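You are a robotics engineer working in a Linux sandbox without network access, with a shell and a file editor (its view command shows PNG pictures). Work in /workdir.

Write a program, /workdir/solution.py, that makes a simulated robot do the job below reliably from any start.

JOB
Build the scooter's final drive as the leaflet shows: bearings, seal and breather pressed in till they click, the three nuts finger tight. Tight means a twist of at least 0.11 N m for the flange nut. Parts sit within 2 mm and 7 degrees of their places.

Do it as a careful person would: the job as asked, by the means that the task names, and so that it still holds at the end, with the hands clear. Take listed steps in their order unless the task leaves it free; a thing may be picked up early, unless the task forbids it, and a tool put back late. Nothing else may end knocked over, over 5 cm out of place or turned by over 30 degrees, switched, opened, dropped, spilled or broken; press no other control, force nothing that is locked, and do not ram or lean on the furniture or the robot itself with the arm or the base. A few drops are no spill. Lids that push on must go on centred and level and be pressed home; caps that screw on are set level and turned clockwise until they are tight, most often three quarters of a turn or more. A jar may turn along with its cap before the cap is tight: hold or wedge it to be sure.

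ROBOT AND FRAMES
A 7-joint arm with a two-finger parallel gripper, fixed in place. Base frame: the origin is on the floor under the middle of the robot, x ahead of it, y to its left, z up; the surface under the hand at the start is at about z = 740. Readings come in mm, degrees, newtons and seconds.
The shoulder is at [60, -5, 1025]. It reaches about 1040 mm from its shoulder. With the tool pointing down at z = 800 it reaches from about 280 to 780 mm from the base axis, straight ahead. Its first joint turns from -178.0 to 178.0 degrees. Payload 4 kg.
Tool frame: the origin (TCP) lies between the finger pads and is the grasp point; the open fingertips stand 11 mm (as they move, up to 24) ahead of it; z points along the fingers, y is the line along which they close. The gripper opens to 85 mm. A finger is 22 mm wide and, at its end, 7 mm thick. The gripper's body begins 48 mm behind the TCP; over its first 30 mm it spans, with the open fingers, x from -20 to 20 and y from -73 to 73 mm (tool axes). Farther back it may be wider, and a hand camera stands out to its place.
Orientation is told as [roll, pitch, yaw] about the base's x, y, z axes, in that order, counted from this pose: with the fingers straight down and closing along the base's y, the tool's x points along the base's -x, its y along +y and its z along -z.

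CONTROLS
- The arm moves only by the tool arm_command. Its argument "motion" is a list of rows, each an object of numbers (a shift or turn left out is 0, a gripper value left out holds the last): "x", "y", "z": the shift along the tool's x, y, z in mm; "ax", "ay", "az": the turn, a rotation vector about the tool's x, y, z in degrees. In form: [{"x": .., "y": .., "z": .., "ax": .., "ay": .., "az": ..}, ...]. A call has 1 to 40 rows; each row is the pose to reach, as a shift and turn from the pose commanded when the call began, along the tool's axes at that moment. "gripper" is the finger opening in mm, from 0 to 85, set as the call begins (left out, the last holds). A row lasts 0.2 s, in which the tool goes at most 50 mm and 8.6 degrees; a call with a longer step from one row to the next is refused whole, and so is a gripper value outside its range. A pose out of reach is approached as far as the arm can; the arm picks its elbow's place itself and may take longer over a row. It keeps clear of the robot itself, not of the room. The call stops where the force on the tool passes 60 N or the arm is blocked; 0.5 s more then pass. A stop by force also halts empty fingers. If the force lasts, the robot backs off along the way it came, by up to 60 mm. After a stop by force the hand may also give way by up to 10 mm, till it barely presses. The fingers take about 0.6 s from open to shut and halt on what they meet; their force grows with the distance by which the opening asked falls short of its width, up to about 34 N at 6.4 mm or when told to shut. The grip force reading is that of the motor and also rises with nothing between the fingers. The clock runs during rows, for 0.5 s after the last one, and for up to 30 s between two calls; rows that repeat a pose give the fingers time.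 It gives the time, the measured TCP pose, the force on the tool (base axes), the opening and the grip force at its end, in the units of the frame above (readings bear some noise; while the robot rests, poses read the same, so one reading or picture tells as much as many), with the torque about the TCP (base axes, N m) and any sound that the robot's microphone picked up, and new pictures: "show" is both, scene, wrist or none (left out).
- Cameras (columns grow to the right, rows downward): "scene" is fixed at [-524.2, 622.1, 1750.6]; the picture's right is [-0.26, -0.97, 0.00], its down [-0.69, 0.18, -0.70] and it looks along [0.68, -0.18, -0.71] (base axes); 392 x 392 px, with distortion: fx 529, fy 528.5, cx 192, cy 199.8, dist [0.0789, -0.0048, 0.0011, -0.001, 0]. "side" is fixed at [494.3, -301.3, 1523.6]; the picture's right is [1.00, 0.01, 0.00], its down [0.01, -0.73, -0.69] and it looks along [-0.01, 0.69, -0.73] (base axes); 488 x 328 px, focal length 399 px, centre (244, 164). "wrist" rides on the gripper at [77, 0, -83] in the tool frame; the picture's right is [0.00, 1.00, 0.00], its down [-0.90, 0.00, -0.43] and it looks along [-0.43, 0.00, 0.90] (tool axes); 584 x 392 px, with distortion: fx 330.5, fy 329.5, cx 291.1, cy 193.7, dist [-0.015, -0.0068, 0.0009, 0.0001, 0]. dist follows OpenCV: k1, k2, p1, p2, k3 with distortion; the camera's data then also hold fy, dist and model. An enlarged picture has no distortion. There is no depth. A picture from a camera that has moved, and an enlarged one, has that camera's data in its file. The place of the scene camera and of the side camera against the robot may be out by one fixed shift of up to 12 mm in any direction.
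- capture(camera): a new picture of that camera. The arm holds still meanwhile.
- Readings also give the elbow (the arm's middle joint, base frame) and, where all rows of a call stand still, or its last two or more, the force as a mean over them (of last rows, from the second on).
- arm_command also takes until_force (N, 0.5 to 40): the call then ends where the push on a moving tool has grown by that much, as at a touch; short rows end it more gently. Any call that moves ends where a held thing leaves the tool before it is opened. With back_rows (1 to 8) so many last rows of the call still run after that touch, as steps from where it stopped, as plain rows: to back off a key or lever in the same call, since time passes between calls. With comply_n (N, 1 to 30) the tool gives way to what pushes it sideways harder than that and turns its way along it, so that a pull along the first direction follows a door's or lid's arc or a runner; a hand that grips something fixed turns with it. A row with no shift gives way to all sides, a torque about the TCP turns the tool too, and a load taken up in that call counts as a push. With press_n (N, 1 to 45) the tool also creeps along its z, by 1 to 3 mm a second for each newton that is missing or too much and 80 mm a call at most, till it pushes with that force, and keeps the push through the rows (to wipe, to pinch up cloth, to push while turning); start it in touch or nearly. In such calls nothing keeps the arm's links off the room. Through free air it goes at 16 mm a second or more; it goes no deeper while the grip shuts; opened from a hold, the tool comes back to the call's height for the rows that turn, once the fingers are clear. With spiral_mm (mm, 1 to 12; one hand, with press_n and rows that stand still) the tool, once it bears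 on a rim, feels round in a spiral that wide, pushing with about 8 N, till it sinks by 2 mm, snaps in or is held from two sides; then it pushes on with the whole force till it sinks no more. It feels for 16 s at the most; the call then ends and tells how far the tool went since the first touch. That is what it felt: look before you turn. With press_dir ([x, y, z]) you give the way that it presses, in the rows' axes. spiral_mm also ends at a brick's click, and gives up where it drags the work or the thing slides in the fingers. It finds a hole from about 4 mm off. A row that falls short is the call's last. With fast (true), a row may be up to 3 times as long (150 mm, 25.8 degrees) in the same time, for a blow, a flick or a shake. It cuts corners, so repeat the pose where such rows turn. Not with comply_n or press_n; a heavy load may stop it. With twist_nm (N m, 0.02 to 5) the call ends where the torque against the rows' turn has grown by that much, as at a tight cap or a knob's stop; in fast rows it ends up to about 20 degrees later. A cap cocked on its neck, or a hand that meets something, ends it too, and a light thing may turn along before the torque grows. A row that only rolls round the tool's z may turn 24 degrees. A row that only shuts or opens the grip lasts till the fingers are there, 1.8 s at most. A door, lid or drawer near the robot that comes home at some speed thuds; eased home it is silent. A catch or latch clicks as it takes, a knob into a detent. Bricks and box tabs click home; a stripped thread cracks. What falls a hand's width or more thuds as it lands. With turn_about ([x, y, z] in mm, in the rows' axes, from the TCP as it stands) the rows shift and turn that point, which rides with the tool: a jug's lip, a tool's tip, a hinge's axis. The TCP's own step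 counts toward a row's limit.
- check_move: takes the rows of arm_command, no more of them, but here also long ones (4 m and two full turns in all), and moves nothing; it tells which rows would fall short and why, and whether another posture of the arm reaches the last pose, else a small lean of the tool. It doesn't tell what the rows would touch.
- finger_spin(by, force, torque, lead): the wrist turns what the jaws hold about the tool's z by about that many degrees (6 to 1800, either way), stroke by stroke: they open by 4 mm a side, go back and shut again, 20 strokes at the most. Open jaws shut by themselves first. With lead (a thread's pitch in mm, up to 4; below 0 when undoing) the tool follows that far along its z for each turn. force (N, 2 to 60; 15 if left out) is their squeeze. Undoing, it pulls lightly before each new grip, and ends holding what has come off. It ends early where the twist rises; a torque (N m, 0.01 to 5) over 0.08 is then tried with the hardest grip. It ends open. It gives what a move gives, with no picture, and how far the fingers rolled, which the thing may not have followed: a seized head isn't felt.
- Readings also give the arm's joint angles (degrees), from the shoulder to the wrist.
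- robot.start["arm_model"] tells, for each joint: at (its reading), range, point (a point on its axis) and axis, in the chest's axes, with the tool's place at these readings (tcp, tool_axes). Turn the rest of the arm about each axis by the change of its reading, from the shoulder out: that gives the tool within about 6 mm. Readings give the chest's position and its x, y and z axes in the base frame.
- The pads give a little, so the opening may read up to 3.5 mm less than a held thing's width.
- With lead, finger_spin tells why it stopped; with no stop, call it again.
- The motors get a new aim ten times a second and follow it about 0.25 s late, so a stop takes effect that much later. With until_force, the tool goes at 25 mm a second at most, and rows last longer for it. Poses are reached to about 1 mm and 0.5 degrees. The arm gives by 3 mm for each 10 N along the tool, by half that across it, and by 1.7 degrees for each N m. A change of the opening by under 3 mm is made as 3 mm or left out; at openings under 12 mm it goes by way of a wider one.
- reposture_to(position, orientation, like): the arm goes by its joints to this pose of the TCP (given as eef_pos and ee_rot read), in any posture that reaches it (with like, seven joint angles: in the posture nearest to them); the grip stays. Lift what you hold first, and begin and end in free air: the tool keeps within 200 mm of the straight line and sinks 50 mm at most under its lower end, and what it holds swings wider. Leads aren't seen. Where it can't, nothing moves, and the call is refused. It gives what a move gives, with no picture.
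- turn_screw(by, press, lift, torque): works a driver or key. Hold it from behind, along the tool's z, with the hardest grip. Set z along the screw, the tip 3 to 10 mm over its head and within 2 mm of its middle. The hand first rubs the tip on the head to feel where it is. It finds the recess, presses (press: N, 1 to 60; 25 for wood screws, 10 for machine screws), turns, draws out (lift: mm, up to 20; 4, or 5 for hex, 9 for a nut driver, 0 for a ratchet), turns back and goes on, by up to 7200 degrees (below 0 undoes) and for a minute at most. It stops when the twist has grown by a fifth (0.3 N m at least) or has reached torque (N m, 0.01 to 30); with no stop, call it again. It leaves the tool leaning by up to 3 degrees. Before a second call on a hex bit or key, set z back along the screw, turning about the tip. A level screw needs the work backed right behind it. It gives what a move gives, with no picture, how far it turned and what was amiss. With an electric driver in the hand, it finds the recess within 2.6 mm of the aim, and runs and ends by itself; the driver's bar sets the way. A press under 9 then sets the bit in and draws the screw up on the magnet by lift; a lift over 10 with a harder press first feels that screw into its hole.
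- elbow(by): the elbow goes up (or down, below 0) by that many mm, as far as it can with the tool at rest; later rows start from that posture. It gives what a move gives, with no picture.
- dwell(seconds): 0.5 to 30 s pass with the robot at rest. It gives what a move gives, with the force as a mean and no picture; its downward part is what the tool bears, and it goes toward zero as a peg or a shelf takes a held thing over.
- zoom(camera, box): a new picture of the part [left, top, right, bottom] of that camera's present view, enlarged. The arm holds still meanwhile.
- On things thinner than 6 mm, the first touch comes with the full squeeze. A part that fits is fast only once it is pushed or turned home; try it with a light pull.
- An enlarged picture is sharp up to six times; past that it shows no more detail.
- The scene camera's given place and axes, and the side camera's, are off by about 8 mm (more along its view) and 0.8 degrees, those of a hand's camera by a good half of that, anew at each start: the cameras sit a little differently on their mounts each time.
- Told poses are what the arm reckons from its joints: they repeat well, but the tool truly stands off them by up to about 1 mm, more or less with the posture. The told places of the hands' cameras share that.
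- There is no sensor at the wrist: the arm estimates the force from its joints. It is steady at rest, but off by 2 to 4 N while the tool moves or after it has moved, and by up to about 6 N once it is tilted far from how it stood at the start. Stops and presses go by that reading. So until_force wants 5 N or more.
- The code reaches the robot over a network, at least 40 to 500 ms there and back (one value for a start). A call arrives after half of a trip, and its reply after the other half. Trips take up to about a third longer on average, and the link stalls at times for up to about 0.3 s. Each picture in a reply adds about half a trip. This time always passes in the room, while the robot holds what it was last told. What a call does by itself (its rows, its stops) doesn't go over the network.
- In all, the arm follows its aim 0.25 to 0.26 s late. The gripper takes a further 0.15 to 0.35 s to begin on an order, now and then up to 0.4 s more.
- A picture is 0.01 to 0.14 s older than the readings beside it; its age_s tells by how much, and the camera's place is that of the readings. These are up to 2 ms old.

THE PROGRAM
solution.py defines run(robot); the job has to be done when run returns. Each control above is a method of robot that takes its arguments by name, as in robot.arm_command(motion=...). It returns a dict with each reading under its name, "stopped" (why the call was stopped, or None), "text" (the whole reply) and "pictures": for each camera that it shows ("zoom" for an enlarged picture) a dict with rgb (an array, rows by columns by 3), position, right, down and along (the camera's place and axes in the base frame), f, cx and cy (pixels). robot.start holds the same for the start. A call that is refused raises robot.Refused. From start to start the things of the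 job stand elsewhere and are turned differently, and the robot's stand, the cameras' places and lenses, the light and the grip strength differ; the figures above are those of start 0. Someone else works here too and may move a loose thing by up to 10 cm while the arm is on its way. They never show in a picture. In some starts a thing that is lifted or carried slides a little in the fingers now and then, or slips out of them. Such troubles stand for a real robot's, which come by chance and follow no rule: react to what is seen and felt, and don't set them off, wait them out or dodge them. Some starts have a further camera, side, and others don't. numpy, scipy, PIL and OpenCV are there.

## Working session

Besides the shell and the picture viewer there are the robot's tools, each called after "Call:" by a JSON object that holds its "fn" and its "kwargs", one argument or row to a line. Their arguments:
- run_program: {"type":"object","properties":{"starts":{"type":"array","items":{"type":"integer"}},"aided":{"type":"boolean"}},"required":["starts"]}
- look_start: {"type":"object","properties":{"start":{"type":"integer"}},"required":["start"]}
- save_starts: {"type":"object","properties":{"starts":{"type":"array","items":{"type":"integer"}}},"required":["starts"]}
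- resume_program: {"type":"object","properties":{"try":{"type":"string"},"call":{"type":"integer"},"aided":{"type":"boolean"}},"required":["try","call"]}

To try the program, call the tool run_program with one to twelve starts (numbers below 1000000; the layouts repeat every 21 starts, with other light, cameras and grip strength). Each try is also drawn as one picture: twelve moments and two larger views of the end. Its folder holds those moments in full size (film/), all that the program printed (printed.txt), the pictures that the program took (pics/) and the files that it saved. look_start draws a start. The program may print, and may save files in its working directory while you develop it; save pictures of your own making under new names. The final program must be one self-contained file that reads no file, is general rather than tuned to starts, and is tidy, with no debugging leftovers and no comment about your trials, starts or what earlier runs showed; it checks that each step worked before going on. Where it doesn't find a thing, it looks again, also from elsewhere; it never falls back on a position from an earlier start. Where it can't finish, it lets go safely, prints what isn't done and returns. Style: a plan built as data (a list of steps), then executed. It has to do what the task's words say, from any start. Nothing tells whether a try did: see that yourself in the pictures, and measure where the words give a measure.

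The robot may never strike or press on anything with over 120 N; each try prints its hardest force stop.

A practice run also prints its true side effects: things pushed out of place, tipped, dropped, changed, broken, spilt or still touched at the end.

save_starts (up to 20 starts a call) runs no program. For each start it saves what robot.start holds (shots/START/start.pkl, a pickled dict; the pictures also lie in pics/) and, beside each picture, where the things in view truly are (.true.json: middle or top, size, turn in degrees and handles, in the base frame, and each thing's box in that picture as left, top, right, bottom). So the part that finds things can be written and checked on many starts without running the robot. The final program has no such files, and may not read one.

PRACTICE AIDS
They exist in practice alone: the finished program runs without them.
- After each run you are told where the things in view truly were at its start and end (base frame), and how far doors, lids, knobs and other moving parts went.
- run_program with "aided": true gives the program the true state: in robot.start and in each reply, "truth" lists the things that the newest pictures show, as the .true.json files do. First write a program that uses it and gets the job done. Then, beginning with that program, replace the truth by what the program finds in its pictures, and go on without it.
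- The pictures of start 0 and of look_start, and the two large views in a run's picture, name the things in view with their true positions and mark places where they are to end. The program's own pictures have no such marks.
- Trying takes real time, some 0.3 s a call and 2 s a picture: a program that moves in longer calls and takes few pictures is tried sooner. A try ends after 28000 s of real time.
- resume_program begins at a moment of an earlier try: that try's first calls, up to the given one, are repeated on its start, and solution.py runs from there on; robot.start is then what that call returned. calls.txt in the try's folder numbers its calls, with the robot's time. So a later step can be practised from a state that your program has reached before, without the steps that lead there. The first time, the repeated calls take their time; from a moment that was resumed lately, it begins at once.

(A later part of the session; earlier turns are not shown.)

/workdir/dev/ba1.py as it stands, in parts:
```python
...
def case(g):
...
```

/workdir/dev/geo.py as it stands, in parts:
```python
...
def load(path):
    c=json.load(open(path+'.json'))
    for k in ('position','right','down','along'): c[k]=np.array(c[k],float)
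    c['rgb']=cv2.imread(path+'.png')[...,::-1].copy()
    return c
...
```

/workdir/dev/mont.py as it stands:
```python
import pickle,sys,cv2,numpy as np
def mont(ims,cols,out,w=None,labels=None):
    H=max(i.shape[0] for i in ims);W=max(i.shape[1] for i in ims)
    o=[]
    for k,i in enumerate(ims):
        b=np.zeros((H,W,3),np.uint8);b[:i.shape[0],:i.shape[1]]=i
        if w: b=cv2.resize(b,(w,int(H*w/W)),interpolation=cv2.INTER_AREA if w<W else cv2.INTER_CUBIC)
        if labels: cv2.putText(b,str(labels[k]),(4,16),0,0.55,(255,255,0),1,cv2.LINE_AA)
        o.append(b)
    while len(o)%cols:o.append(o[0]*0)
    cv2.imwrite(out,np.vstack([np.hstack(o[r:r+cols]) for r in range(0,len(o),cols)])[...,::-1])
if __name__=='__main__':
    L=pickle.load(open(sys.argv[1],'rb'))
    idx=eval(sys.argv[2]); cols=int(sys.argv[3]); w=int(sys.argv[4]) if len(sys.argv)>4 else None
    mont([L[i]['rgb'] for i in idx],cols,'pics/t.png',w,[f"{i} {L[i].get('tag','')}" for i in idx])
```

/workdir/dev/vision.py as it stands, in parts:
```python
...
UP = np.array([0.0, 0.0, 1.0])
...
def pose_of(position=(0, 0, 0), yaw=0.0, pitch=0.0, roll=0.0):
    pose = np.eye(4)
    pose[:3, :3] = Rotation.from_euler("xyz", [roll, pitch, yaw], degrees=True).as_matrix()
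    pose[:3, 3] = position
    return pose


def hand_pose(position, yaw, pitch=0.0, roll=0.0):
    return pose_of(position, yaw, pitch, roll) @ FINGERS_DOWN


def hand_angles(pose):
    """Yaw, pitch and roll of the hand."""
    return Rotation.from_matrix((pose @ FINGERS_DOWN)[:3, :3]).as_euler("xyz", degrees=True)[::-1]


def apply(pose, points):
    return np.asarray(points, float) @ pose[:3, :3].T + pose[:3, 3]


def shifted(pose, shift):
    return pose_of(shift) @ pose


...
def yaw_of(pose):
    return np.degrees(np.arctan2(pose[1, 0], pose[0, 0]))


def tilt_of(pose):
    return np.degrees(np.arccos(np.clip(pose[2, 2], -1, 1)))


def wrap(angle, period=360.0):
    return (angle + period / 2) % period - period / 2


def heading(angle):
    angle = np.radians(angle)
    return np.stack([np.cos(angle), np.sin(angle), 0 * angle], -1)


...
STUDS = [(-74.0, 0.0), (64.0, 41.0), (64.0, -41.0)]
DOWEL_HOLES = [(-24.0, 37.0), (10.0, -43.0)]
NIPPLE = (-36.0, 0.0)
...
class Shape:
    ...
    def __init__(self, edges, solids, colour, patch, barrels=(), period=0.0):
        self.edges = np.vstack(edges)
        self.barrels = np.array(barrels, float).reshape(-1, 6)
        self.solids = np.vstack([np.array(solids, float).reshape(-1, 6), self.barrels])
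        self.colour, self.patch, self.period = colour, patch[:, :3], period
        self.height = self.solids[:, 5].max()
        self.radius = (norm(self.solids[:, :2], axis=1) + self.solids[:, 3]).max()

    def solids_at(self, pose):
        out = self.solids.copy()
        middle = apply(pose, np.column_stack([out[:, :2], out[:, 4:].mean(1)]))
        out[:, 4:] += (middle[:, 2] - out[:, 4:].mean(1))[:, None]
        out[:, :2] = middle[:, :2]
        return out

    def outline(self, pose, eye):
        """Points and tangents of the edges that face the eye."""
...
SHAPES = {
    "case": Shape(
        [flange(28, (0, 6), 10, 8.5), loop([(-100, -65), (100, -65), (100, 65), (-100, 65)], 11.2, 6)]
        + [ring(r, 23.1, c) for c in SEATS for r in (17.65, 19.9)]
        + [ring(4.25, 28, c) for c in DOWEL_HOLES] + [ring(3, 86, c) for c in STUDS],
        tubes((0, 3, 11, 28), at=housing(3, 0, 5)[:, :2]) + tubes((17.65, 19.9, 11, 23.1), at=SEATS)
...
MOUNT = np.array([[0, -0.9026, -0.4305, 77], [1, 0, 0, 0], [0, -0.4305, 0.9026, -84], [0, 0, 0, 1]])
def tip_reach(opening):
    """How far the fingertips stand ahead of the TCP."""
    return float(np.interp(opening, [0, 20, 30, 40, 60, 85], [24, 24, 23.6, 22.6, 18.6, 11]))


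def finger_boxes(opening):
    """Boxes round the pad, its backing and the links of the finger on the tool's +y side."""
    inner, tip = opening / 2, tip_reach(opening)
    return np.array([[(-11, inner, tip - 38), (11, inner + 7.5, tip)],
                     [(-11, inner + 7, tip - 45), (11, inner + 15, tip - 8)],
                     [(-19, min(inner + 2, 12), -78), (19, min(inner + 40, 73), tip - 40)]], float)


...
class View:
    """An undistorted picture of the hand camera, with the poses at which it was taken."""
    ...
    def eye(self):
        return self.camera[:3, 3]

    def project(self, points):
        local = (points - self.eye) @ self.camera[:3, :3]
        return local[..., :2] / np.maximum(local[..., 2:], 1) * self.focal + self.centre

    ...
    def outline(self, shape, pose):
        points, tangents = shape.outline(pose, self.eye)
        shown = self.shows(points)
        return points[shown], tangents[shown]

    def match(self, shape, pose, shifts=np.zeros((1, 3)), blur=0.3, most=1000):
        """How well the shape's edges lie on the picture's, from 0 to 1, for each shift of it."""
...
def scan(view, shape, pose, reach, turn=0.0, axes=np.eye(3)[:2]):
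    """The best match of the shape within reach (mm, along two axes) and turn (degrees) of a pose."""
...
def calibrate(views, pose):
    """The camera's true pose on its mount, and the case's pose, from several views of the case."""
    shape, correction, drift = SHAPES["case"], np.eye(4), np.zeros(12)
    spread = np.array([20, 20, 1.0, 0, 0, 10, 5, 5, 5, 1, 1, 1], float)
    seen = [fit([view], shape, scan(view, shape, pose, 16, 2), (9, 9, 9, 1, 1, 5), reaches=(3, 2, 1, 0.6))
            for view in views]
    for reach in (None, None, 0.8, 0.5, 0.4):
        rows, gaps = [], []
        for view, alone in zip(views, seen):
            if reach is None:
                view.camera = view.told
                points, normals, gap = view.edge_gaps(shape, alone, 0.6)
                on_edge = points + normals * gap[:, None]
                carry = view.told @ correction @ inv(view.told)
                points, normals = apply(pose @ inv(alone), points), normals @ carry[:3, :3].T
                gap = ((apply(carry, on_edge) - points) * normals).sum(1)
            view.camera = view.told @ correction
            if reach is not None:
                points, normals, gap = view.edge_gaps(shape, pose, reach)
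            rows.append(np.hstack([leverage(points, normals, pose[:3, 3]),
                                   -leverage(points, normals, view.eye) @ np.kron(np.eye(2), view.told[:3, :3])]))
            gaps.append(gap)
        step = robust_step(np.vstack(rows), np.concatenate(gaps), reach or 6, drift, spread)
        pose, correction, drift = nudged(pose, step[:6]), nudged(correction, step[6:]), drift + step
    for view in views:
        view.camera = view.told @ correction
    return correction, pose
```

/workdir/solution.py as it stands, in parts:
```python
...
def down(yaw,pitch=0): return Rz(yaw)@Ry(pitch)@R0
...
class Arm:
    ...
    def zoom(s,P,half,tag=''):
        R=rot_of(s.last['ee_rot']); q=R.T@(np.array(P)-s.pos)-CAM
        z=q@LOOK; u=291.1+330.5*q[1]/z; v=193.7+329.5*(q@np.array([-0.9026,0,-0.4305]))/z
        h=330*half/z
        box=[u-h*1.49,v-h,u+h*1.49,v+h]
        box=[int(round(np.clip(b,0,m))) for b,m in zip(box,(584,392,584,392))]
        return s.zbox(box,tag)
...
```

View /workdir/pics/t.png

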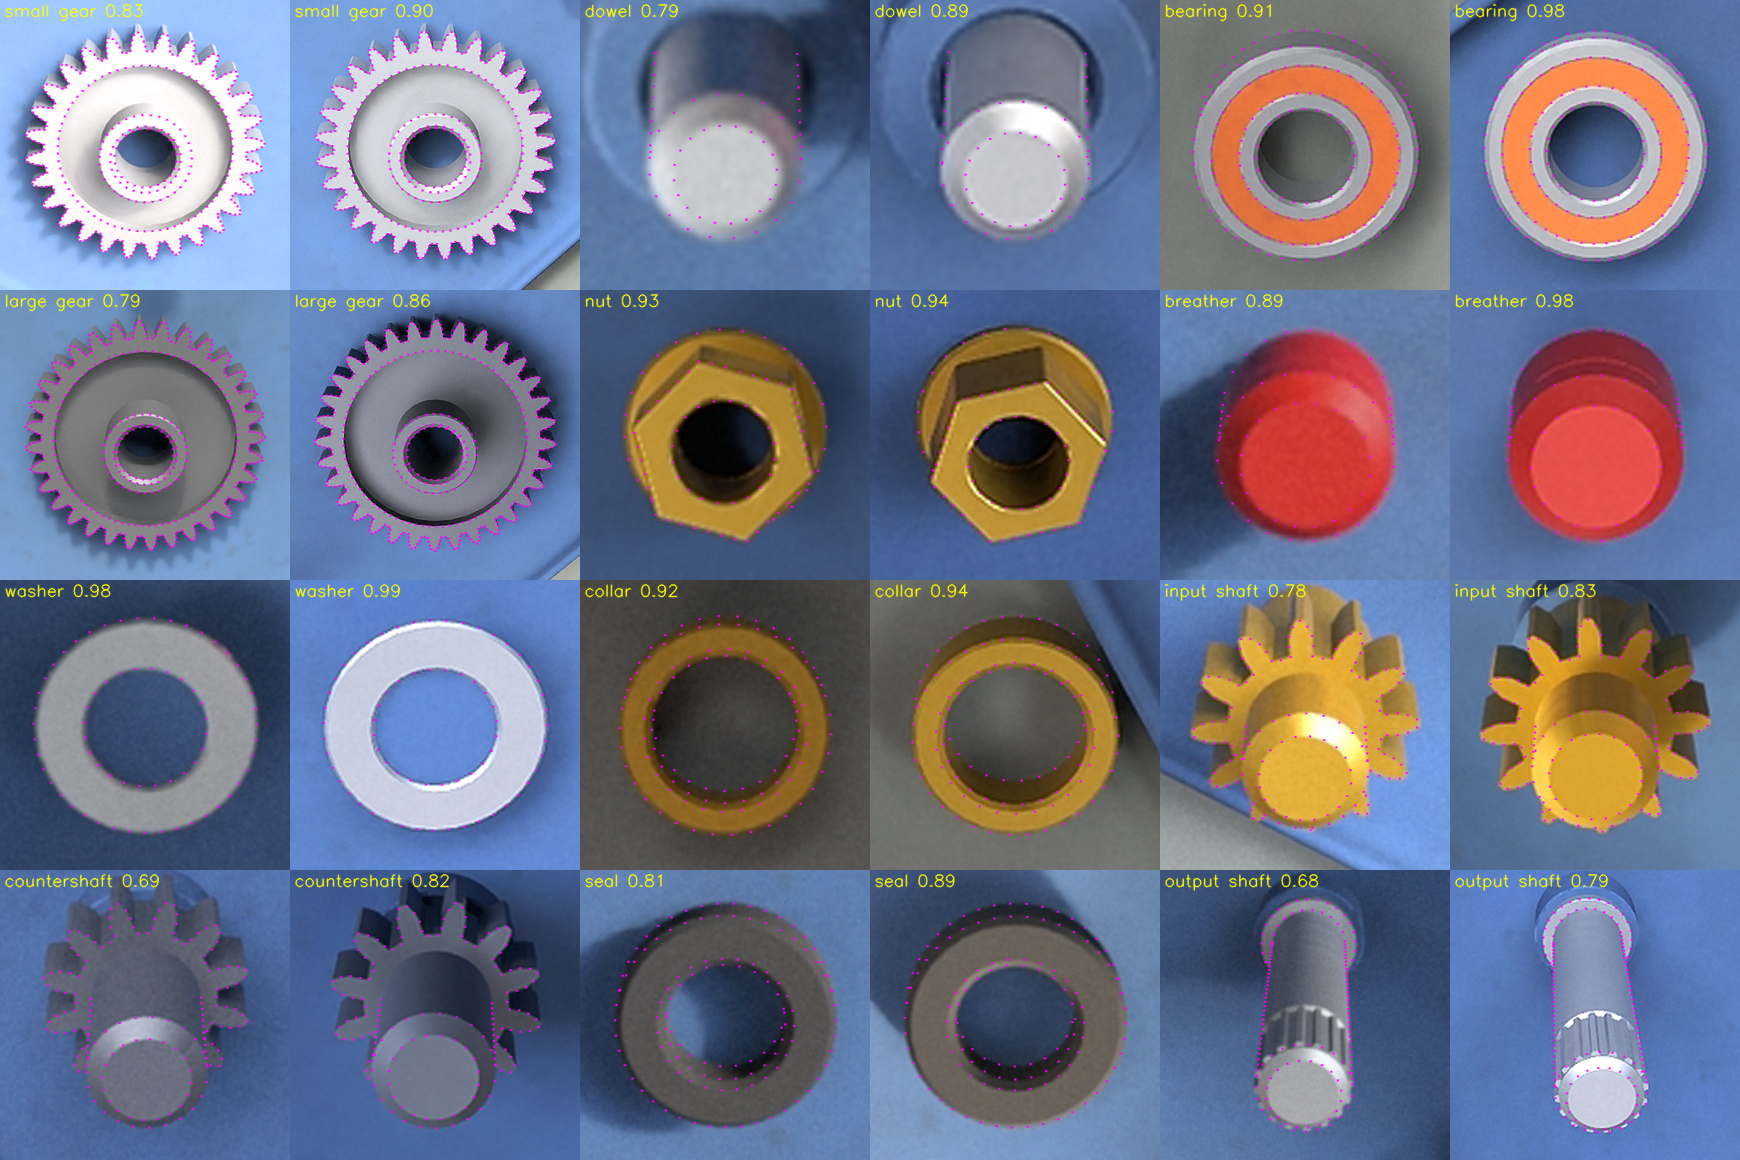

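```bash
cd /workdir; cat > dev/t3.py <<'E'
from tools import *
from vision import *
for f in sorted(glob.glob('runs/008_*/log.pkl'))[:6]:
    L=pickle.load(open(f,'rb'));D=[];E=[];F=[]
    for p in L:
        v=View(p,85,np.eye(4));e=hand_pose(p['eef'],*p['rot'][::-1]);d=inv(e)@v.hand
        D.append(np.r_[d[:3,3],Rotation.from_matrix(d[:3,:3]).as_rotvec(degrees=True)]);E.append(v.hand[:3,3]-e[:3,3]);F.append(v.hand[:3,3]-p['cmd'][0])
    print(np.mean(D,0),np.std(D,0),'world',np.mean(E,0),np.std(E,0),'cmd',np.mean(F,0),np.std(F,0))
E
python3 dev/t3.py; sed -n 1,12p runs/008_start2/calls.txt | cut -c1-260
```

```text
[-0.14  0.16 -0.26  0.    0.04  0.  ] [0.34 0.34 0.2  0.04 0.04 0.05] world [-0.05 -0.45  0.21] [0.21 0.23 0.2 ] cmd [ 0.06 -0.39  0.14] [0.3  0.41 0.53]
[-0.16  0.03 -0.03  0.02  0.02 -0.06] [0.31 0.23 0.19 0.05 0.04 0.06] world [-0.17 -0.22  0.01] [0.21 0.24 0.19] cmd [ 0.02  0.38 -0.31] [0.42 0.62 0.45]
[-0.18  0.08 -0.11 -0.    0.01 -0.01] [0.32 0.25 0.22 0.05 0.03 0.04] world [-0.32 -0.14  0.04] [0.22 0.24 0.17] cmd [ 0.93 -0.27  0.22] [0.89 0.31 0.39]
[-0.1   0.45 -0.21 -0.03  0.03 -0.04] [0.42 0.32 0.29 0.04 0.06 0.07] world [ 0.26 -0.53  0.19] [0.41 0.16 0.19] cmd [ 0.57 -0.36 -0.15] [0.43 0.39 0.52]
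[ 0.35 -0.15  0.11  0.06  0.07  0.13] [0.35 0.33 0.24 0.06 0.1  0.04] world [0.29 0.42 0.03] [0.22 0.31 0.2 ] cmd [-0.27  0.18 -0.3 ] [0.75 0.88 0.49]
[ 0.07 -0.24 -0.25 -0.02  0.1  -0.02] [0.34 0.39 0.16 0.06 0.07 0.05] world [-0.34  0.23  0.3 ] [0.3  0.21 0.17] cmd [ 0.21 -0.17  0.62] [0.38 0.85 1.12]
1 8.1 s reposture_to
2 9.6 s arm_command
3 9.8 s zoom
4 10.2 s zoom
5 10.5 s zoom
6 12.5 s arm_command
7 12.8 s zoom
8 17.0 s arm_command
9 17.2 s zoom
10 20.4 s arm_command
11 20.7 s zoom
12 23.7 s arm_command
```

```bash
cd /workdir; python3 - <<'E'
s=open('dev/vision.py').read()
s=s.replace('''        self.radius = (norm(self.solids[:, :2], axis=1) + self.solids[:, 3]).max()
''','''        self.radius = (norm(self.solids[:, :2], axis=1) + self.solids[:, 3]).max()
        self.skin = np.vstack([self.edges[::2, :3]] + [
            radius * heading(np.arange(0, 360, min(90, 170 / radius))) + (x, y, z)
            for x, y, _, radius, foot, top in self.solids for z in np.arange(top, foot, -8)])
''')
s=s.replace("spread = np.array([20, 20, 1.0, 0, 0, 10","spread = np.array([20, 20, 0.5, 0, 0, 10")
open('dev/vision.py','w').write(s)
E
cat > dev/arm.py <<'E'


# ---------------------------------------------------------------- moving the arm

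SHOULDER = np.array([60.0, 0.0, 1025.0])
WRIST_BEHIND_TCP, ARM_SPAN = 312.0, 712.0
FRAME = np.array([584, 392])
LENS = 330.0, np.array([291.1, 193.7])
HAND_BODY = np.array([[(-45, -48, -190), (45, 48, -75)], [(40, -48, -115), (100, 48, -68)]], float)


class Trouble(Exception):
    """A step went wrong; the text says how."""


def bearing_of(point):
    return np.degrees(np.arctan2(point[1] - SHOULDER[1], point[0] - SHOULDER[0]))


def range_of(point):
    return float(norm(point[:2] - SHOULDER[:2]))


def polar(pose):
    """Bearing, range, height, wrist roll (0 with the camera outward), pitch and roll of the hand."""
    point, (yaw, pitch, roll) = pose[:3, 3], hand_angles(pose)
    return np.array([bearing_of(point), range_of(point), point[2],
                     wrap(yaw - bearing_of(point) + 180), pitch, roll])


def from_polar(bearing, distance, height, twist=0.0, pitch=0.0, roll=0.0):
    point = SHOULDER * (1, 1, 0) + distance * heading(bearing) + height * UP
    return hand_pose(point, bearing + twist - 180, pitch, roll)


def stretch(pose):
    return norm(pose[:3, 3] - WRIST_BEHIND_TCP * pose[:3, 2] - SHOULDER)


def reachable(pose):
    return stretch(pose) <= ARM_SPAN and abs(polar(pose)[3]) <= 155


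def clearance(pose, opening, points):
    """The least distance from the hand to the points."""
    local = apply(inv(pose), points)
    local[:, 1] = abs(local[:, 1])
    boxes = np.vstack([finger_boxes(opening), HAND_BODY])
    outside = np.maximum(np.maximum(boxes[:, :1] - local, local - boxes[:, 1:]), 0)
    return np.sqrt((outside * outside).sum(2).min(initial=1e4))


class Arm:
    """The robot's controls in terms of poses in the base frame."""

    def __init__(self, robot):
        self.robot, self.correction = robot, np.eye(4)
        self.sounds = []
        self.note(robot.start, lost_track=True)

    def note(self, reply, lost_track=False):
        self.reply, self.opening = reply, reply["opening"]
        self.measured = hand_pose(reply["eef_pos"], *reply["ee_rot"][::-1])
        if lost_track or reply["stopped"] or norm(self.measured[:3, 3] - self.pose[:3, 3]) > 3:
            self.pose = self.measured
        return reply

    def follow(self, way, **options):
        """Go through the poses; stop short where the robot does."""
        while way:
            leg, way = way[:20], way[20:]
            rows = []
            for pose in leg:
                step = inv(self.pose) @ pose
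                turn = Rotation.from_matrix(step[:3, :3]).as_rotvec(degrees=True)
                rows.append(dict(zip(("x", "y", "z", "ax", "ay", "az"), map(float, [*step[:3, 3], *turn]))))
            self.pose = leg[-1]
            self.note(self.robot.arm_command(motion=rows, **options), "press_n" in options)
            if self.pose is self.measured:
                break
        return self.reply

    def move(self, *goals, stride=40.0, **options):
        """Go to each goal in turn, swinging round the shoulder rather than across it."""
        way, here = [], polar(self.pose)
        for goal in goals:
            change = polar(goal) - here
            length = norm([np.radians(change[0]) * (here[1] + max(change[1], 0)), *change[1:3]])
            turn = norm([change[0] + change[3], *change[4:]])
            count = int(np.ceil(max(length / stride, turn / 8, 1)))
            way += [from_polar(*(here + change * (k + 1) / count)) for k in range(count)]
            here = here + change
        return self.follow(way + way[-1:], **options)

    def lift(self, rise, **options):
        return self.move(shifted(self.pose, rise * UP), **options)

    def fingers(self, opening):
        return self.follow([self.pose] * 4, gripper=float(opening))

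    def press(self, force, rows=8, **options):
        """Push straight down."""
        return self.follow([self.pose] * rows, press_n=float(force),
                           press_dir=(-self.pose[2, :3]).tolist(), **options)

    def picture(self, box):
        reply = self.robot.zoom(camera="wrist", box=[int(round(side)) for side in box])
        view = View(reply["pictures"]["zoom"], self.opening, self.correction)
        self.pose = view.hand
        return view

    def look_at(self, points, margin):
        """An enlarged picture that holds the points with a margin (mm) round them."""
        local = apply(inv(self.pose @ MOUNT @ self.correction), np.atleast_2d(points))
        depth = np.maximum(local[:, 2:], 40)
        low, high = (np.clip((local[:, :2] + side) / depth * LENS[0] + LENS[1], 0, FRAME)
                     for side in (-margin, margin))
        low, high = low.min(0), high.max(0)
        size = FRAME * max(1 / 6, *((high - low) / FRAME))
        corner = np.clip((low + high - size) / 2, 0, FRAME - size)
        return self.picture([*corner, *(corner + size)])
E
cat > dev/job.py <<'E'


# ---------------------------------------------------------------- the job

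TABLE, MAT, PEDESTAL = 0.0, 4.3, 11.0
TABLE_Z = 740.5
CLEAR = 110.0


@dataclass(frozen=True)
class Grip:
    width: float
    tips: float
    at: tuple = (0.0, 0.0)
    yaws: tuple = tuple(range(0, 360, 15))
    spare: float = 10.0
    squeeze: float = 0.0
    most_lean: float = 42.0


GRIPS = {
    "bearing": Grip(35, 4.5),
    "countershaft": Grip(14.7, 29),
    "output shaft": Grip(14.7, 48),
    "input shaft": Grip(14.7, 36.8),
    "large gear": Grip(23, 11.5),
    "small gear": Grip(23, 11),
    "collar": Grip(22, 2),
    "washer": Grip(28, -2.5),
    "dowel": Grip(8, 12),
    "gasket": Grip(6, -3, at=(37, 40.6), yaws=(4.5, 184.5)),
    "cover": Grip(22, 45),
    "nut": Grip(14, 3.5, yaws=tuple(range(0, 360, 60))),
    "seal": Grip(28, 2.5),
    "breather": Grip(15, 4),
}


@dataclass(frozen=True)
class Step:
    name: str
    kind: str
    place: tuple
    entry: float
    finish: str = "rest"
    mate: str = None


class Part:
    def __init__(self, kind, pose):
        self.kind, self.shape, self.pose = kind, SHAPES[kind], pose

    @property
    def point(self):
        return self.pose[:3, 3]


def grasp_pose(grip, yaw, lean, aside=0.0):
    """The hand's pose in the part's frame: the pads' lowest corners are grip.tips above its foot."""
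    along = aside - np.sign(lean) * min(6.0, abs(lean) / 3)
    height = grip.tips + (11 + np.sign(lean) * along) * abs(np.sin(np.radians(lean)))
    return hand_pose((*grip.at, height), yaw, lean) @ pose_of((-along, 0, -tip_reach(grip.width)))


class Job:
    def __init__(self, robot):
        self.robot, self.arm = robot, Arm(robot)
        self.case, self.loose, self.built = None, [], {}
        self.held = None

    @property
    def floor(self):
        return self.case[2, 3]

    def assembly(self):
        return [Part("case", self.case)] + [Part(p.kind, self.case @ p.pose) for p in self.built.values()]

    def obstacles(self, near, without=None):
        parts = [p for p in self.assembly() + self.loose if p is not without]
        points = np.vstack([apply(p.pose, p.shape.skin) for p in parts])
        return points[norm(points[:, :2] - near[:2], axis=1) < 130]

    def look(self, points, margin):
        view = self.arm.look_at(points, margin)
        view.solids = np.vstack([p.shape.solids_at(p.pose) for p in self.assembly()[1:]] + [view.solids])
        return view

    def aloft(self, pose, under):
        """The pose raised till whatever reaches so far under the TCP clears all that stands about."""
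        return shifted(pose, (self.floor + CLEAR + under - pose[2, 3]) * UP)

    def travel(self, goal, under, **options):
        here, there = polar(self.arm.pose), polar(goal)
        way = []
        height = self.floor + CLEAR + under
        if here[2] < height - 2:
            here[2] = height
            way.append(from_polar(*here))
        corner = (there if there[1] < here[1] else here).copy()
        corner[0] = here[0] if there[1] < here[1] else there[0]
        corner[2] = max(here[2], there[2], height)
        if abs(here[1] - there[1]) > 40 and abs(here[0] - there[0]) > 5:
            way.append(from_polar(*corner))
        if there[2] < height - 2:
            there[2] = height
            way.append(from_polar(*there))
        return self.arm.move(*way, goal, **options)

    def calibrate(self):
        arm, centre = self.arm, self.case[:3, 3] + 33 * UP
        bearing, distance = bearing_of(centre), range_of(centre)
        stations = [from_polar(bearing, distance - 33, self.floor + 190, 0, 25.5)]
        for twist, turn, nearer in ((-120, 0, -20), (-40, 3.5, 0), (40, -3.5, 0), (120, 0, 20)):
            stations.append(from_polar(bearing + turn, distance - nearer, self.floor + 160, twist))
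        views = []
        for station in stations:
            arm.move(station)
            views.append(arm.look_at(centre, 85))
        arm.correction, self.case = calibrate(views, self.case)

    def find_case(self, view):
        shape = SHAPES["case"]
        self.case = fit([view], shape, scan(view, shape, self.case, 3), (2, 2, 0, 0, 0, 1))
        return view.match(shape, self.case)[0]

    def inspect(self, part):
        lean = next(a for a in range(0, 50, 5) if reachable(self.hover(part, a)) or a == 45)
        self.travel(self.hover(part, lean), 24)
        view = self.look(part.point + part.shape.height / 2 * UP, part.shape.radius + 25)
        turn = 180 if part.shape.period < 360 else 4
        part.pose = fit([view], part.shape, scan(view, part.shape, part.pose, 12, turn), (3, 3, 0.5, 0, 0, 10))
        return view

    def hover(self, part, lean):
        distance = range_of(part.point)
        return from_polar(bearing_of(part.point) - np.degrees(40 / distance), distance - 25 - lean,
                          self.floor + CLEAR + 24, 0, lean)

    def goal_yaws(self, step, part_yaw=0.0):
        """The turns of the part in the case's frame that suit this step."""
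        period = SHAPES[step.kind].period
        if period == 360:
            return [0.0]
        if step.mate is None:
            return np.arange(0, 360, 15.0) + part_yaw
        mate = self.built[step.mate]
        toward = 0 if mate.point[0] > step.place[0] else 180
        phase = 0.5 - (yaw_of(mate.pose) - toward - 180) / mate.shape.period
        return toward + (phase + np.arange(round(360 / period))) * period

    def plan_placing(self, step, in_hand, under, aim=None):
        """The best turn for the part in its place, with the room that this leaves round the hand."""
        grip = GRIPS[step.kind]
        points = self.obstacles(apply(self.case, step.place))
        best = (-np.inf, None, None)
        for yaw in self.goal_yaws(step, yaw_of(in_hand)):
            hand = self.case @ pose_of(step.place, yaw) @ inv(in_hand)
            if reachable(self.aloft(hand, under)):
                raised = shifted(hand, (6.5 if step.kind == "bearing" else 2) * UP)
                room = min(clearance(raised, grip.width + spare, points) for spare in (0, 5))
                worth = min(room, 4) - abs(polar(hand)[3]) / 150
                if worth > best[0]:
                    best = (worth, yaw, room)
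        return best

    def plan_grasp(self, step, part):
        grip = GRIPS[part.kind]
        points = self.obstacles(part.point)
        options = []
        for yaw in grip.yaws:
            for lean in range(0, int(grip.most_lean) + 1, 3):
                grasp = grasp_pose(grip, yaw, lean, 3.0 if part.kind == "dowel" else 0)
                hand, under = part.pose @ grasp, max(24, grasp[2, 3])
                if reachable(hand) and reachable(self.aloft(hand, under)):
                    room = clearance(hand, grip.width + grip.spare, points)
                    options.append((min(room, 4) - lean / 8 - abs(polar(hand)[3]) / 150, grasp, under))
                    break
        if not options:
            raise Trouble(f"the {part.kind} is out of reach")
        options.sort(key=lambda option: -option[0])
        if part.shape.period == 360:
            options.sort(key=lambda o: -o[0] - self.plan_placing(step, inv(o[1]), o[2])[0])
        return options[0][1:]

    def pick(self, step, part):
        arm, grip = self.arm, GRIPS[part.kind]
        first = self.inspect(part)
        grasp, under = self.plan_grasp(step, part)
        rise = part.shape.height - grip.tips + 12
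        self.travel(shifted(part.pose @ grasp, rise * UP), 24, gripper=grip.width + grip.spare)
        view = self.look(part.point + part.shape.height / 2 * UP, max(part.shape.radius, part.shape.height / 2) + 8)
        part.pose = fit([first, view], part.shape, part.pose, (3, 3, 3, 0, 0, 10))
        part.pose = fit([view], part.shape, part.pose, (1, 1, 0, 0, 0, 3))
        goal = part.pose @ grasp
        arm.move(shifted(goal, (rise - 8) * UP), goal, until_force=8)
        arm.fingers(grip.squeeze)
        self.loose.remove(part)
        self.held = Part(part.kind, inv(arm.pose) @ part.pose)
        self.under = under
        arm.lift(16, stride=6)
        self.check_hold()

    def check_hold(self, view=None):
        shape, pose = self.held.shape, self.arm.pose @ self.held.pose
        view = view or self.look(pose[:3, 3] + shape.height / 2 * UP, max(shape.radius, shape.height / 2) + 8)
        pose = view.hand @ self.held.pose
        axes = pose_of(yaw=hand_angles(view.hand)[0])[:3, :3]
        pose = fit([view], shape, scan(view, shape, pose, 2, 3), (2, 1, 0.15, 0.1, 0.5, 3), axes)
        self.held.pose = inv(view.hand) @ pose
        return view.match(shape, pose)[0]

    def aim(self, step, yaw):
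        """Look at the case and the held part together; the hand's pose that puts the part in its place."""
        pose, shape = self.arm.pose @ self.held.pose, self.held.shape
        view = self.look([pose[:3, 3] + shape.height / 2 * UP, apply(self.case, step.place)], max(45, shape.radius))
        self.check_hold(view)
        view.solids = np.vstack([view.solids, shape.solids_at(view.hand @ self.held.pose)])
        self.find_case(view)
        return self.case @ pose_of(step.place, yaw) @ inv(self.held.pose)

    def place(self, step):
        arm, grip = self.arm, GRIPS[step.kind]
        _, yaw, room = self.plan_placing(step, self.held.pose, self.under)
        goal = self.case @ pose_of(step.place, yaw) @ inv(self.held.pose)
        self.travel(self.aloft(goal, self.under), self.under)
        goal = self.aim(step, yaw)
        arm.move(shifted(goal, (step.entry + 5) * UP), stride=20)
        goal = self.aim(step, yaw)
        arm.move(shifted(goal, (step.entry + 2) * UP), shifted(goal, -1 * UP), until_force=10)
        short = arm.measured[2, 3] - goal[2, 3]
        print(step.name, "room", round(room, 1), "short", round(short, 1), arm.reply["contact_force"], arm.reply["stopped"])
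        if step.finish == "screw":
            arm.note(self.robot.finger_spin(by=1200, force=15, torque=0.2, lead=1.25), True)
        else:
            arm.fingers(grip.width + 6)
        self.held = None
        arm.lift(SHAPES[step.kind].height - grip.tips + 12, stride=10)
        part = Part(step.kind, self.case @ pose_of(step.place, yaw))
        self.verify(part, short)
        if step.finish == "press":
            self.push_home(step, part)
            self.verify(part, 0)
        self.built[step.name] = Part(step.kind, inv(self.case) @ part.pose)

    def verify(self, part, short):
        shape = part.shape
        view = self.look(part.point + shape.height * UP, shape.radius + 15)
        goal = part.pose
        pose = scan(view, shape, shifted(goal, short * UP), 6, 180 if shape.period < 360 else 0, np.array([view.hand[:3, 1], UP]))
        pose = fit([view], shape, pose, (0.2, 0.2, 5, 0.5, 0.5, 5))
        print("  sits", np.round((inv(self.case) @ pose)[:3, 3], 1), "tilt", round(tilt_of(pose), 1), "match", np.round(view.match(shape, pose), 2))
        part.pose = goal @ pose_of(yaw=yaw_of(pose) - yaw_of(goal))

    def push_home(self, step, part):
        arm = self.arm
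        opening = 0 if step.kind in ("breather", "dowel") else 18
        top = part.point + (part.shape.height + 24) * UP
        goal = hand_pose(top, hand_angles(arm.pose)[0])
        arm.move(shifted(goal, 14 * UP), gripper=float(opening))
        arm.move(shifted(goal, -2 * UP), until_force=8)
        arm.press(32)
        arm.lift(22, stride=8)

    def do(self, step):
        parts = [p for p in self.loose if p.kind == step.kind]
        part = max(parts, key=lambda p: range_of(p.point))
        self.pick(step, part)
        self.place(step)


PLAN = [
    Step("wide-end bearing", "bearing", (42, 0, 16), 7, "press"),
    Step("middle bearing", "bearing", (-2, 0, 16), 7, "press"),
    Step("narrow-end bearing", "bearing", (-42, 0, 16), 12, "press"),
    Step("countershaft", "countershaft", (-2, 0, 16.5), 10.5),
    Step("output shaft", "output shaft", (42, 0, 16.5), 10.5),
    Step("large gear", "large gear", (42, 0, 29.5), 67.5, mate="countershaft"),
    Step("collar", "collar", (42, 0, 49.5), 47.5),
    Step("input shaft", "input shaft", (-42, 0, 16.5), 11.5),
    Step("small gear", "small gear", (-2, 0, 41), 26, mate="input shaft"),
    Step("washer", "washer", (-2, 0, 57), 10),
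    Step("first dowel", "dowel", (*DOWEL_HOLES[0], 18), 10),
    Step("second dowel", "dowel", (*DOWEL_HOLES[1], 18), 10),
    Step("gasket", "gasket", (0, 0, 28), 58),
    Step("cover", "cover", (0, 0, 29.5), 67.5),
    Step("first nut", "nut", (*STUDS[0], 72), 14, "screw"),
    Step("second nut", "nut", (*STUDS[1], 72), 14, "screw"),
    Step("third nut", "nut", (*STUDS[2], 72), 14, "screw"),
    Step("seal", "seal", (42, 0, 72), 25, "press"),
    Step("breather", "breather", (*NIPPLE, 72), 8, "press"),
]
E
cat > dev/rec.py <<'E'


# ======== development recorder
import pickle, base64, zlib, traceback
np.set_printoptions(precision=2, suppress=True, linewidth=170)
LOG = []; PICS = []; OUT = open("trace.txt", "w"); NCALL = [CFG.get("call", 0)]
_print = print
def print(*a):
    _print(*a); _print("#", *a, file=OUT); OUT.flush()
def trace(*a): _print(*a, file=OUT); OUT.flush()
class Spy:
    def __init__(s, r): s.r = r; s.start = r.start; s.Refused = r.Refused
    def __getattr__(s, n):
        def f(**kw):
            r = getattr(s.r, n)(**kw); NCALL[0] += 1
            o = {k: (np.round(v, 2).tolist() if k != "show" and k != "camera" else v) for k, v in kw.items() if k != "motion"}
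            if n == "zoom":
                s.truth = r.get("truth"); trace(NCALL[0], "zoom pic", len(PICS))
            elif "eef_pos" in r:
                extra = [l for l in r["text"].split("\n") if l.split(":")[0] not in ("time_s", "eef_pos", "ee_rot", "contact_force", "torque", "opening", "gripper_force", "joint angles", "elbow", "chest position", "chest axes")]
                trace(NCALL[0], n[:6], len(kw.get("motion", [])), o, "t", r["time_s"], r["eef_pos"], r["ee_rot"], "F", r["contact_force"], "w", r["opening"], r["gripper_force"], "|".join(extra), [k for k in r if k not in s.start] or "")
            return r
        return f
_vinit = View.__init__
def vinit(s, picture, opening, correction):
    _vinit(s, picture, opening, correction); s.idx = len(PICS)
    PICS.append(dict(picture, rgb=cv2.imencode(".webp", np.asarray(picture["rgb"]), [cv2.IMWRITE_WEBP_QUALITY, 101])[1], opening=opening, correction=correction, truth=getattr(SPY[0], "__dict__", {}).get("truth")))
View.__init__ = vinit
_fit = fit
def fit(views, shape, pose, *a, **k):
    out = _fit(views, shape, pose, *a, **k)
    kind = [n for n, x in SHAPES.items() if x is shape][0]
    if not QUIET[0]:
        LOG.append(dict(views=[v.idx for v in views], kind=kind, start=pose, pose=out, solids=views[-1].solids))
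        trace("   fit", kind, [v.idx for v in views], out[:3, 3], "d", out[:3, 3] - pose[:3, 3], "yaw %.1f tilt %.1f" % (yaw_of(out), tilt_of(out)), "q %.2f" % views[-1].match(shape, out)[0])
    return out
QUIET = [False]; SPY = [None]
KIND = {'gear case on its stand':'case','dark countershaft':'countershaft','long output shaft':'output shaft','golden input shaft':'input shaft','large final gear':'large gear','smaller counter gear':'small gear','bronze collar':'collar','countershaft washer':'washer','case dowel':'dowel','green case gasket':'gasket','gear case cover':'cover','ball bearing':'bearing','flange nut':'nut','oil seal':'seal','red breather cap':'breather'}
def state(job):
    d = {k: v for k, v in job.__dict__.items() if k not in ("robot", "arm", "loose", "built", "held")}
    return dict(d=d, loose=[(p.kind, p.pose) for p in job.loose], built={k: (p.kind, p.pose) for k, p in job.built.items()}, cor=job.arm.correction, call=NCALL[0])
def truth_survey(job):
    robot = job.robot
    c = [t for t in robot.start["truth"] if "gear case on" in t["name"]][0]
    job.case = pose_of([*c["centre"][:2], TABLE_Z], c["yaw"]); az = bearing_of(job.case[:3, 3])
    p = from_polar(az, 480, 1100)[:3, 3]
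    job.arm.note(robot.reposture_to(position=p.tolist(), orientation=[0, 25.5, float(wrap(az - 180))], like=[float(az), 0, 0, 95, 0, 60, 0]), True)
    T = {(t["name"], tuple(t["centre"])): t for t in robot.start["truth"]}
    job.arm.move(from_polar(az + 35, 587, 1112, 0, 25.5)); job.arm.picture([116, 80, 468, 316])
    T.update({(t["name"], tuple(t["centre"])): t for t in robot.truth})
    QUIET[0] = True; job.calibrate(); QUIET[0] = False
    job.loose = [Part(KIND[t["name"]], pose_of([*t["centre"][:2], t["foot_top_z"][0] - 740 + job.floor], t["yaw"])) for t in T.values() if "gear case on" not in t["name"]]
def run(robot):
    robot = SPY[0] = Spy(robot); job = Job(robot); S = {}
    try:
        if "state" in CFG:
            st = pickle.loads(zlib.decompress(base64.b64decode(CFG["state"]))); job.__dict__.update(st["d"]); job.arm.correction = st["cor"]
            job.loose = [Part(*p) for p in st["loose"]]; job.built = {k: Part(*p) for k, p in st["built"].items()}
        else: truth_survey(job)
        for k in CFG["steps"]:
            job.arm.lift(0.01); S[k] = state(job); trace("=== step", k, PLAN[k].name, "from call", NCALL[0]); job.do(PLAN[k])
        job.travel(job.aloft(job.arm.pose, 30), 24); S[k + 1] = state(job)
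        job.look(job.case[:3, 3] + 40 * UP, 70)
    except Exception: print(traceback.format_exc())
    finally: pickle.dump(dict(log=LOG, pics=PICS, states=S), open("log.pkl", "wb"))
E
cat > dev/build.py <<'E'
"""build.py 'steps' [run_dir step] : aided development build"""
import sys,pickle,base64,zlib
cfg=dict(steps=list(eval(sys.argv[1])))
if len(sys.argv)>2:
    st=pickle.load(open(sys.argv[2]+'/log.pkl','rb'))['states'][cfg['steps'][0]]
    cfg['state']=base64.b64encode(zlib.compress(pickle.dumps(st))).decode();cfg['call']=st['call'];print('resume at call',st['call'])
src='from dataclasses import dataclass\n'+''.join(open(f'/workdir/dev/{n}.py').read() for n in('vision','arm','job'))
open('/workdir/dev/lib.py','w').write(src)
open('/workdir/solution.py','w').write(src+f'\nCFG={cfg!r}\n'+open('/workdir/dev/rec.py').read())
E
cat > dev/show.py <<'E'
"""show.py run_dir 'pic indices' cols [width] [crop]: pictures with the last fits drawn"""
from tools import *
from lib import *
def load(d):
    D=pickle.load(open(d+'/log.pkl','rb'))
    for p in D['pics']: p['rgb']=cv2.imdecode(p['rgb'],1)
    return D
def view(D,i):
    p=D['pics'][i];return View(p,p['opening'],p['correction'])
if __name__=='__main__':
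    D=load(sys.argv[1]);n=len(D['pics']);idx=[i%n for i in eval(sys.argv[2]) if i<n];ims=[]
    for i in idx:
        v=view(D,i);last={}
        for e in D['log']:
            if i==e['views'][-1]: last[e['kind']]=e
        im=v.image.astype(np.uint8).copy()
        for k,e in last.items():
            v.solids=e['solids']
            for u,w in v.project(v.outline(SHAPES[k],e['pose'])[0]): cv2.circle(im,(int(round(u*16)),int(round(w*16))),12,(255,0,255) if k!='case' else (0,255,0),-1,cv2.LINE_AA,4)
        ims.append(im)
    mont(ims,int(sys.argv[3]),'pics/t.png',int(sys.argv[4]) if len(sys.argv)>4 else None,idx)
E
python3 dev/build.py "range(0,3)"; python3 -c "
import sys;sys.path.insert(0,'dev')
import lib;print({k:len(s.skin) for k,s in lib.SHAPES.items()})"
```

```text
{'case': 3539, 'bearing': 251, 'countershaft': 217, 'output shaft': 257, 'input shaft': 241, 'large gear': 574, 'small gear': 488, 'collar': 165, 'washer': 64, 'dowel': 65, 'gasket': 847, 'cover': 6485, 'nut': 96, 'seal': 139, 'breather': 89}
```

Call:
{"fn": "run_program", "kwargs": {
  "starts": [0],
  "aided": true
}}

```text
start 0: the program ran to its end; ended at 126 s after 82 calls; force stops 1, the hardest at 60 N; side effects: none; picture: runs/009_start0/film.png
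truly, at the start (base frame, mm): gear case on its stand middle [498.0, 455.0, 783.0], turned -42.0 degrees; dark countershaft middle [605.0, 301.0, 770.0], turned -45.0 degrees; long output shaft middle [654.0, 251.0, 785.0], turned -45.0 degrees; golden input shaft middle [668.0, 210.0, 769.0], turned -150.0 degrees; large final gear middle [542.0, 219.0, 754.0], turned -45.0 degrees; smaller counter gear middle [587.0, 100.0, 752.0], turned 132.0 degrees; bronze collar middle [801.0, 238.0, 748.0], turned -134.0 degrees; countershaft washer middle [753.0, 152.0, 752.0], turned -45.0 degrees; case dowel middle [705.0, 104.0, 755.0], turned -45.0 degrees; case dowel middle [663.0, 62.0, 755.0], turned -45.0 degrees; green case gasket middle [177.0, 551.0, 752.0], turned -52.0 degrees; gear case cover middle [293.0, 641.0, 774.0], turned -52.0 degrees; ball bearing middle [653.0, 349.0, 749.0], turned -45.0 degrees; ball bearing middle [681.0, 301.0, 749.0], turned 168.0 degrees; ball bearing middle [752.0, 250.0, 749.0], turned -45.0 degrees; flange nut middle [239.0, 772.0, 750.0], turned -52.0 degrees
truly, at the end (base frame, mm): gear case on its stand middle [498.0, 455.0, 783.0], turned -42.0 degrees; dark countershaft middle [605.0, 301.0, 770.0], turned -45.0 degrees; long output shaft middle [654.0, 251.0, 785.0], turned -45.0 degrees; golden input shaft middle [668.0, 210.0, 769.0], turned -150.0 degrees; large final gear middle [542.0, 219.0, 754.0], turned -45.0 degrees; smaller counter gear middle [587.0, 100.0, 752.0], turned 132.0 degrees; bronze collar middle [801.0, 238.0, 748.0], turned -134.0 degrees; countershaft washer middle [753.0, 152.0, 752.0], turned -45.0 degrees; green case gasket middle [177.0, 551.0, 752.0], turned -52.0 degrees; gear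 case cover middle [293.0, 641.0, 774.0], turned -52.0 degrees; ball bearing middle [467.0, 483.0, 764.0], turned -29.0 degrees; ball bearing middle [497.0, 457.0, 763.0], turned 122.0 degrees; ball bearing middle [745.0, 239.0, 749.0], turned -44.0 degrees; flange nut middle [239.0, 772.0, 750.0], turned -52.0 degrees; flange nut middle [196.0, 738.0, 750.0], turned -52.0 degrees; flange nut middle [153.0, 704.0, 750.0], turned -52.0 degrees
wide-end bearing room 10.2 short -1.7 [-0.8, -0.5, 0.8] None
  sits [40.9 -0.  17. ] tilt 0.1 match [0.45]
  sits [42.   0.  13.1] tilt 0.1 match [0.35]
middle bearing room 3.9 short 2.5 [-2.2, -3.2, 6.7] None
  sits [-1.9 -0.1 18.1] tilt 0.1 match [0.94]
  sits [-2.  -0.  17.1] tilt 0.1 match [0.84]
narrow-end bearing room 0.0 short 24.9 [1.2, -2.8, 2.0] stopped in row 2: the force on the tool changed by as much as was asked; the commanded pose now lies on the row's line, as far along as the tool got
  sits [-41.   -0.   34.1] tilt 0.1 match [0.2]
  sits [-41.9   0.   18.3] tilt 0.1 match [0.94]
```

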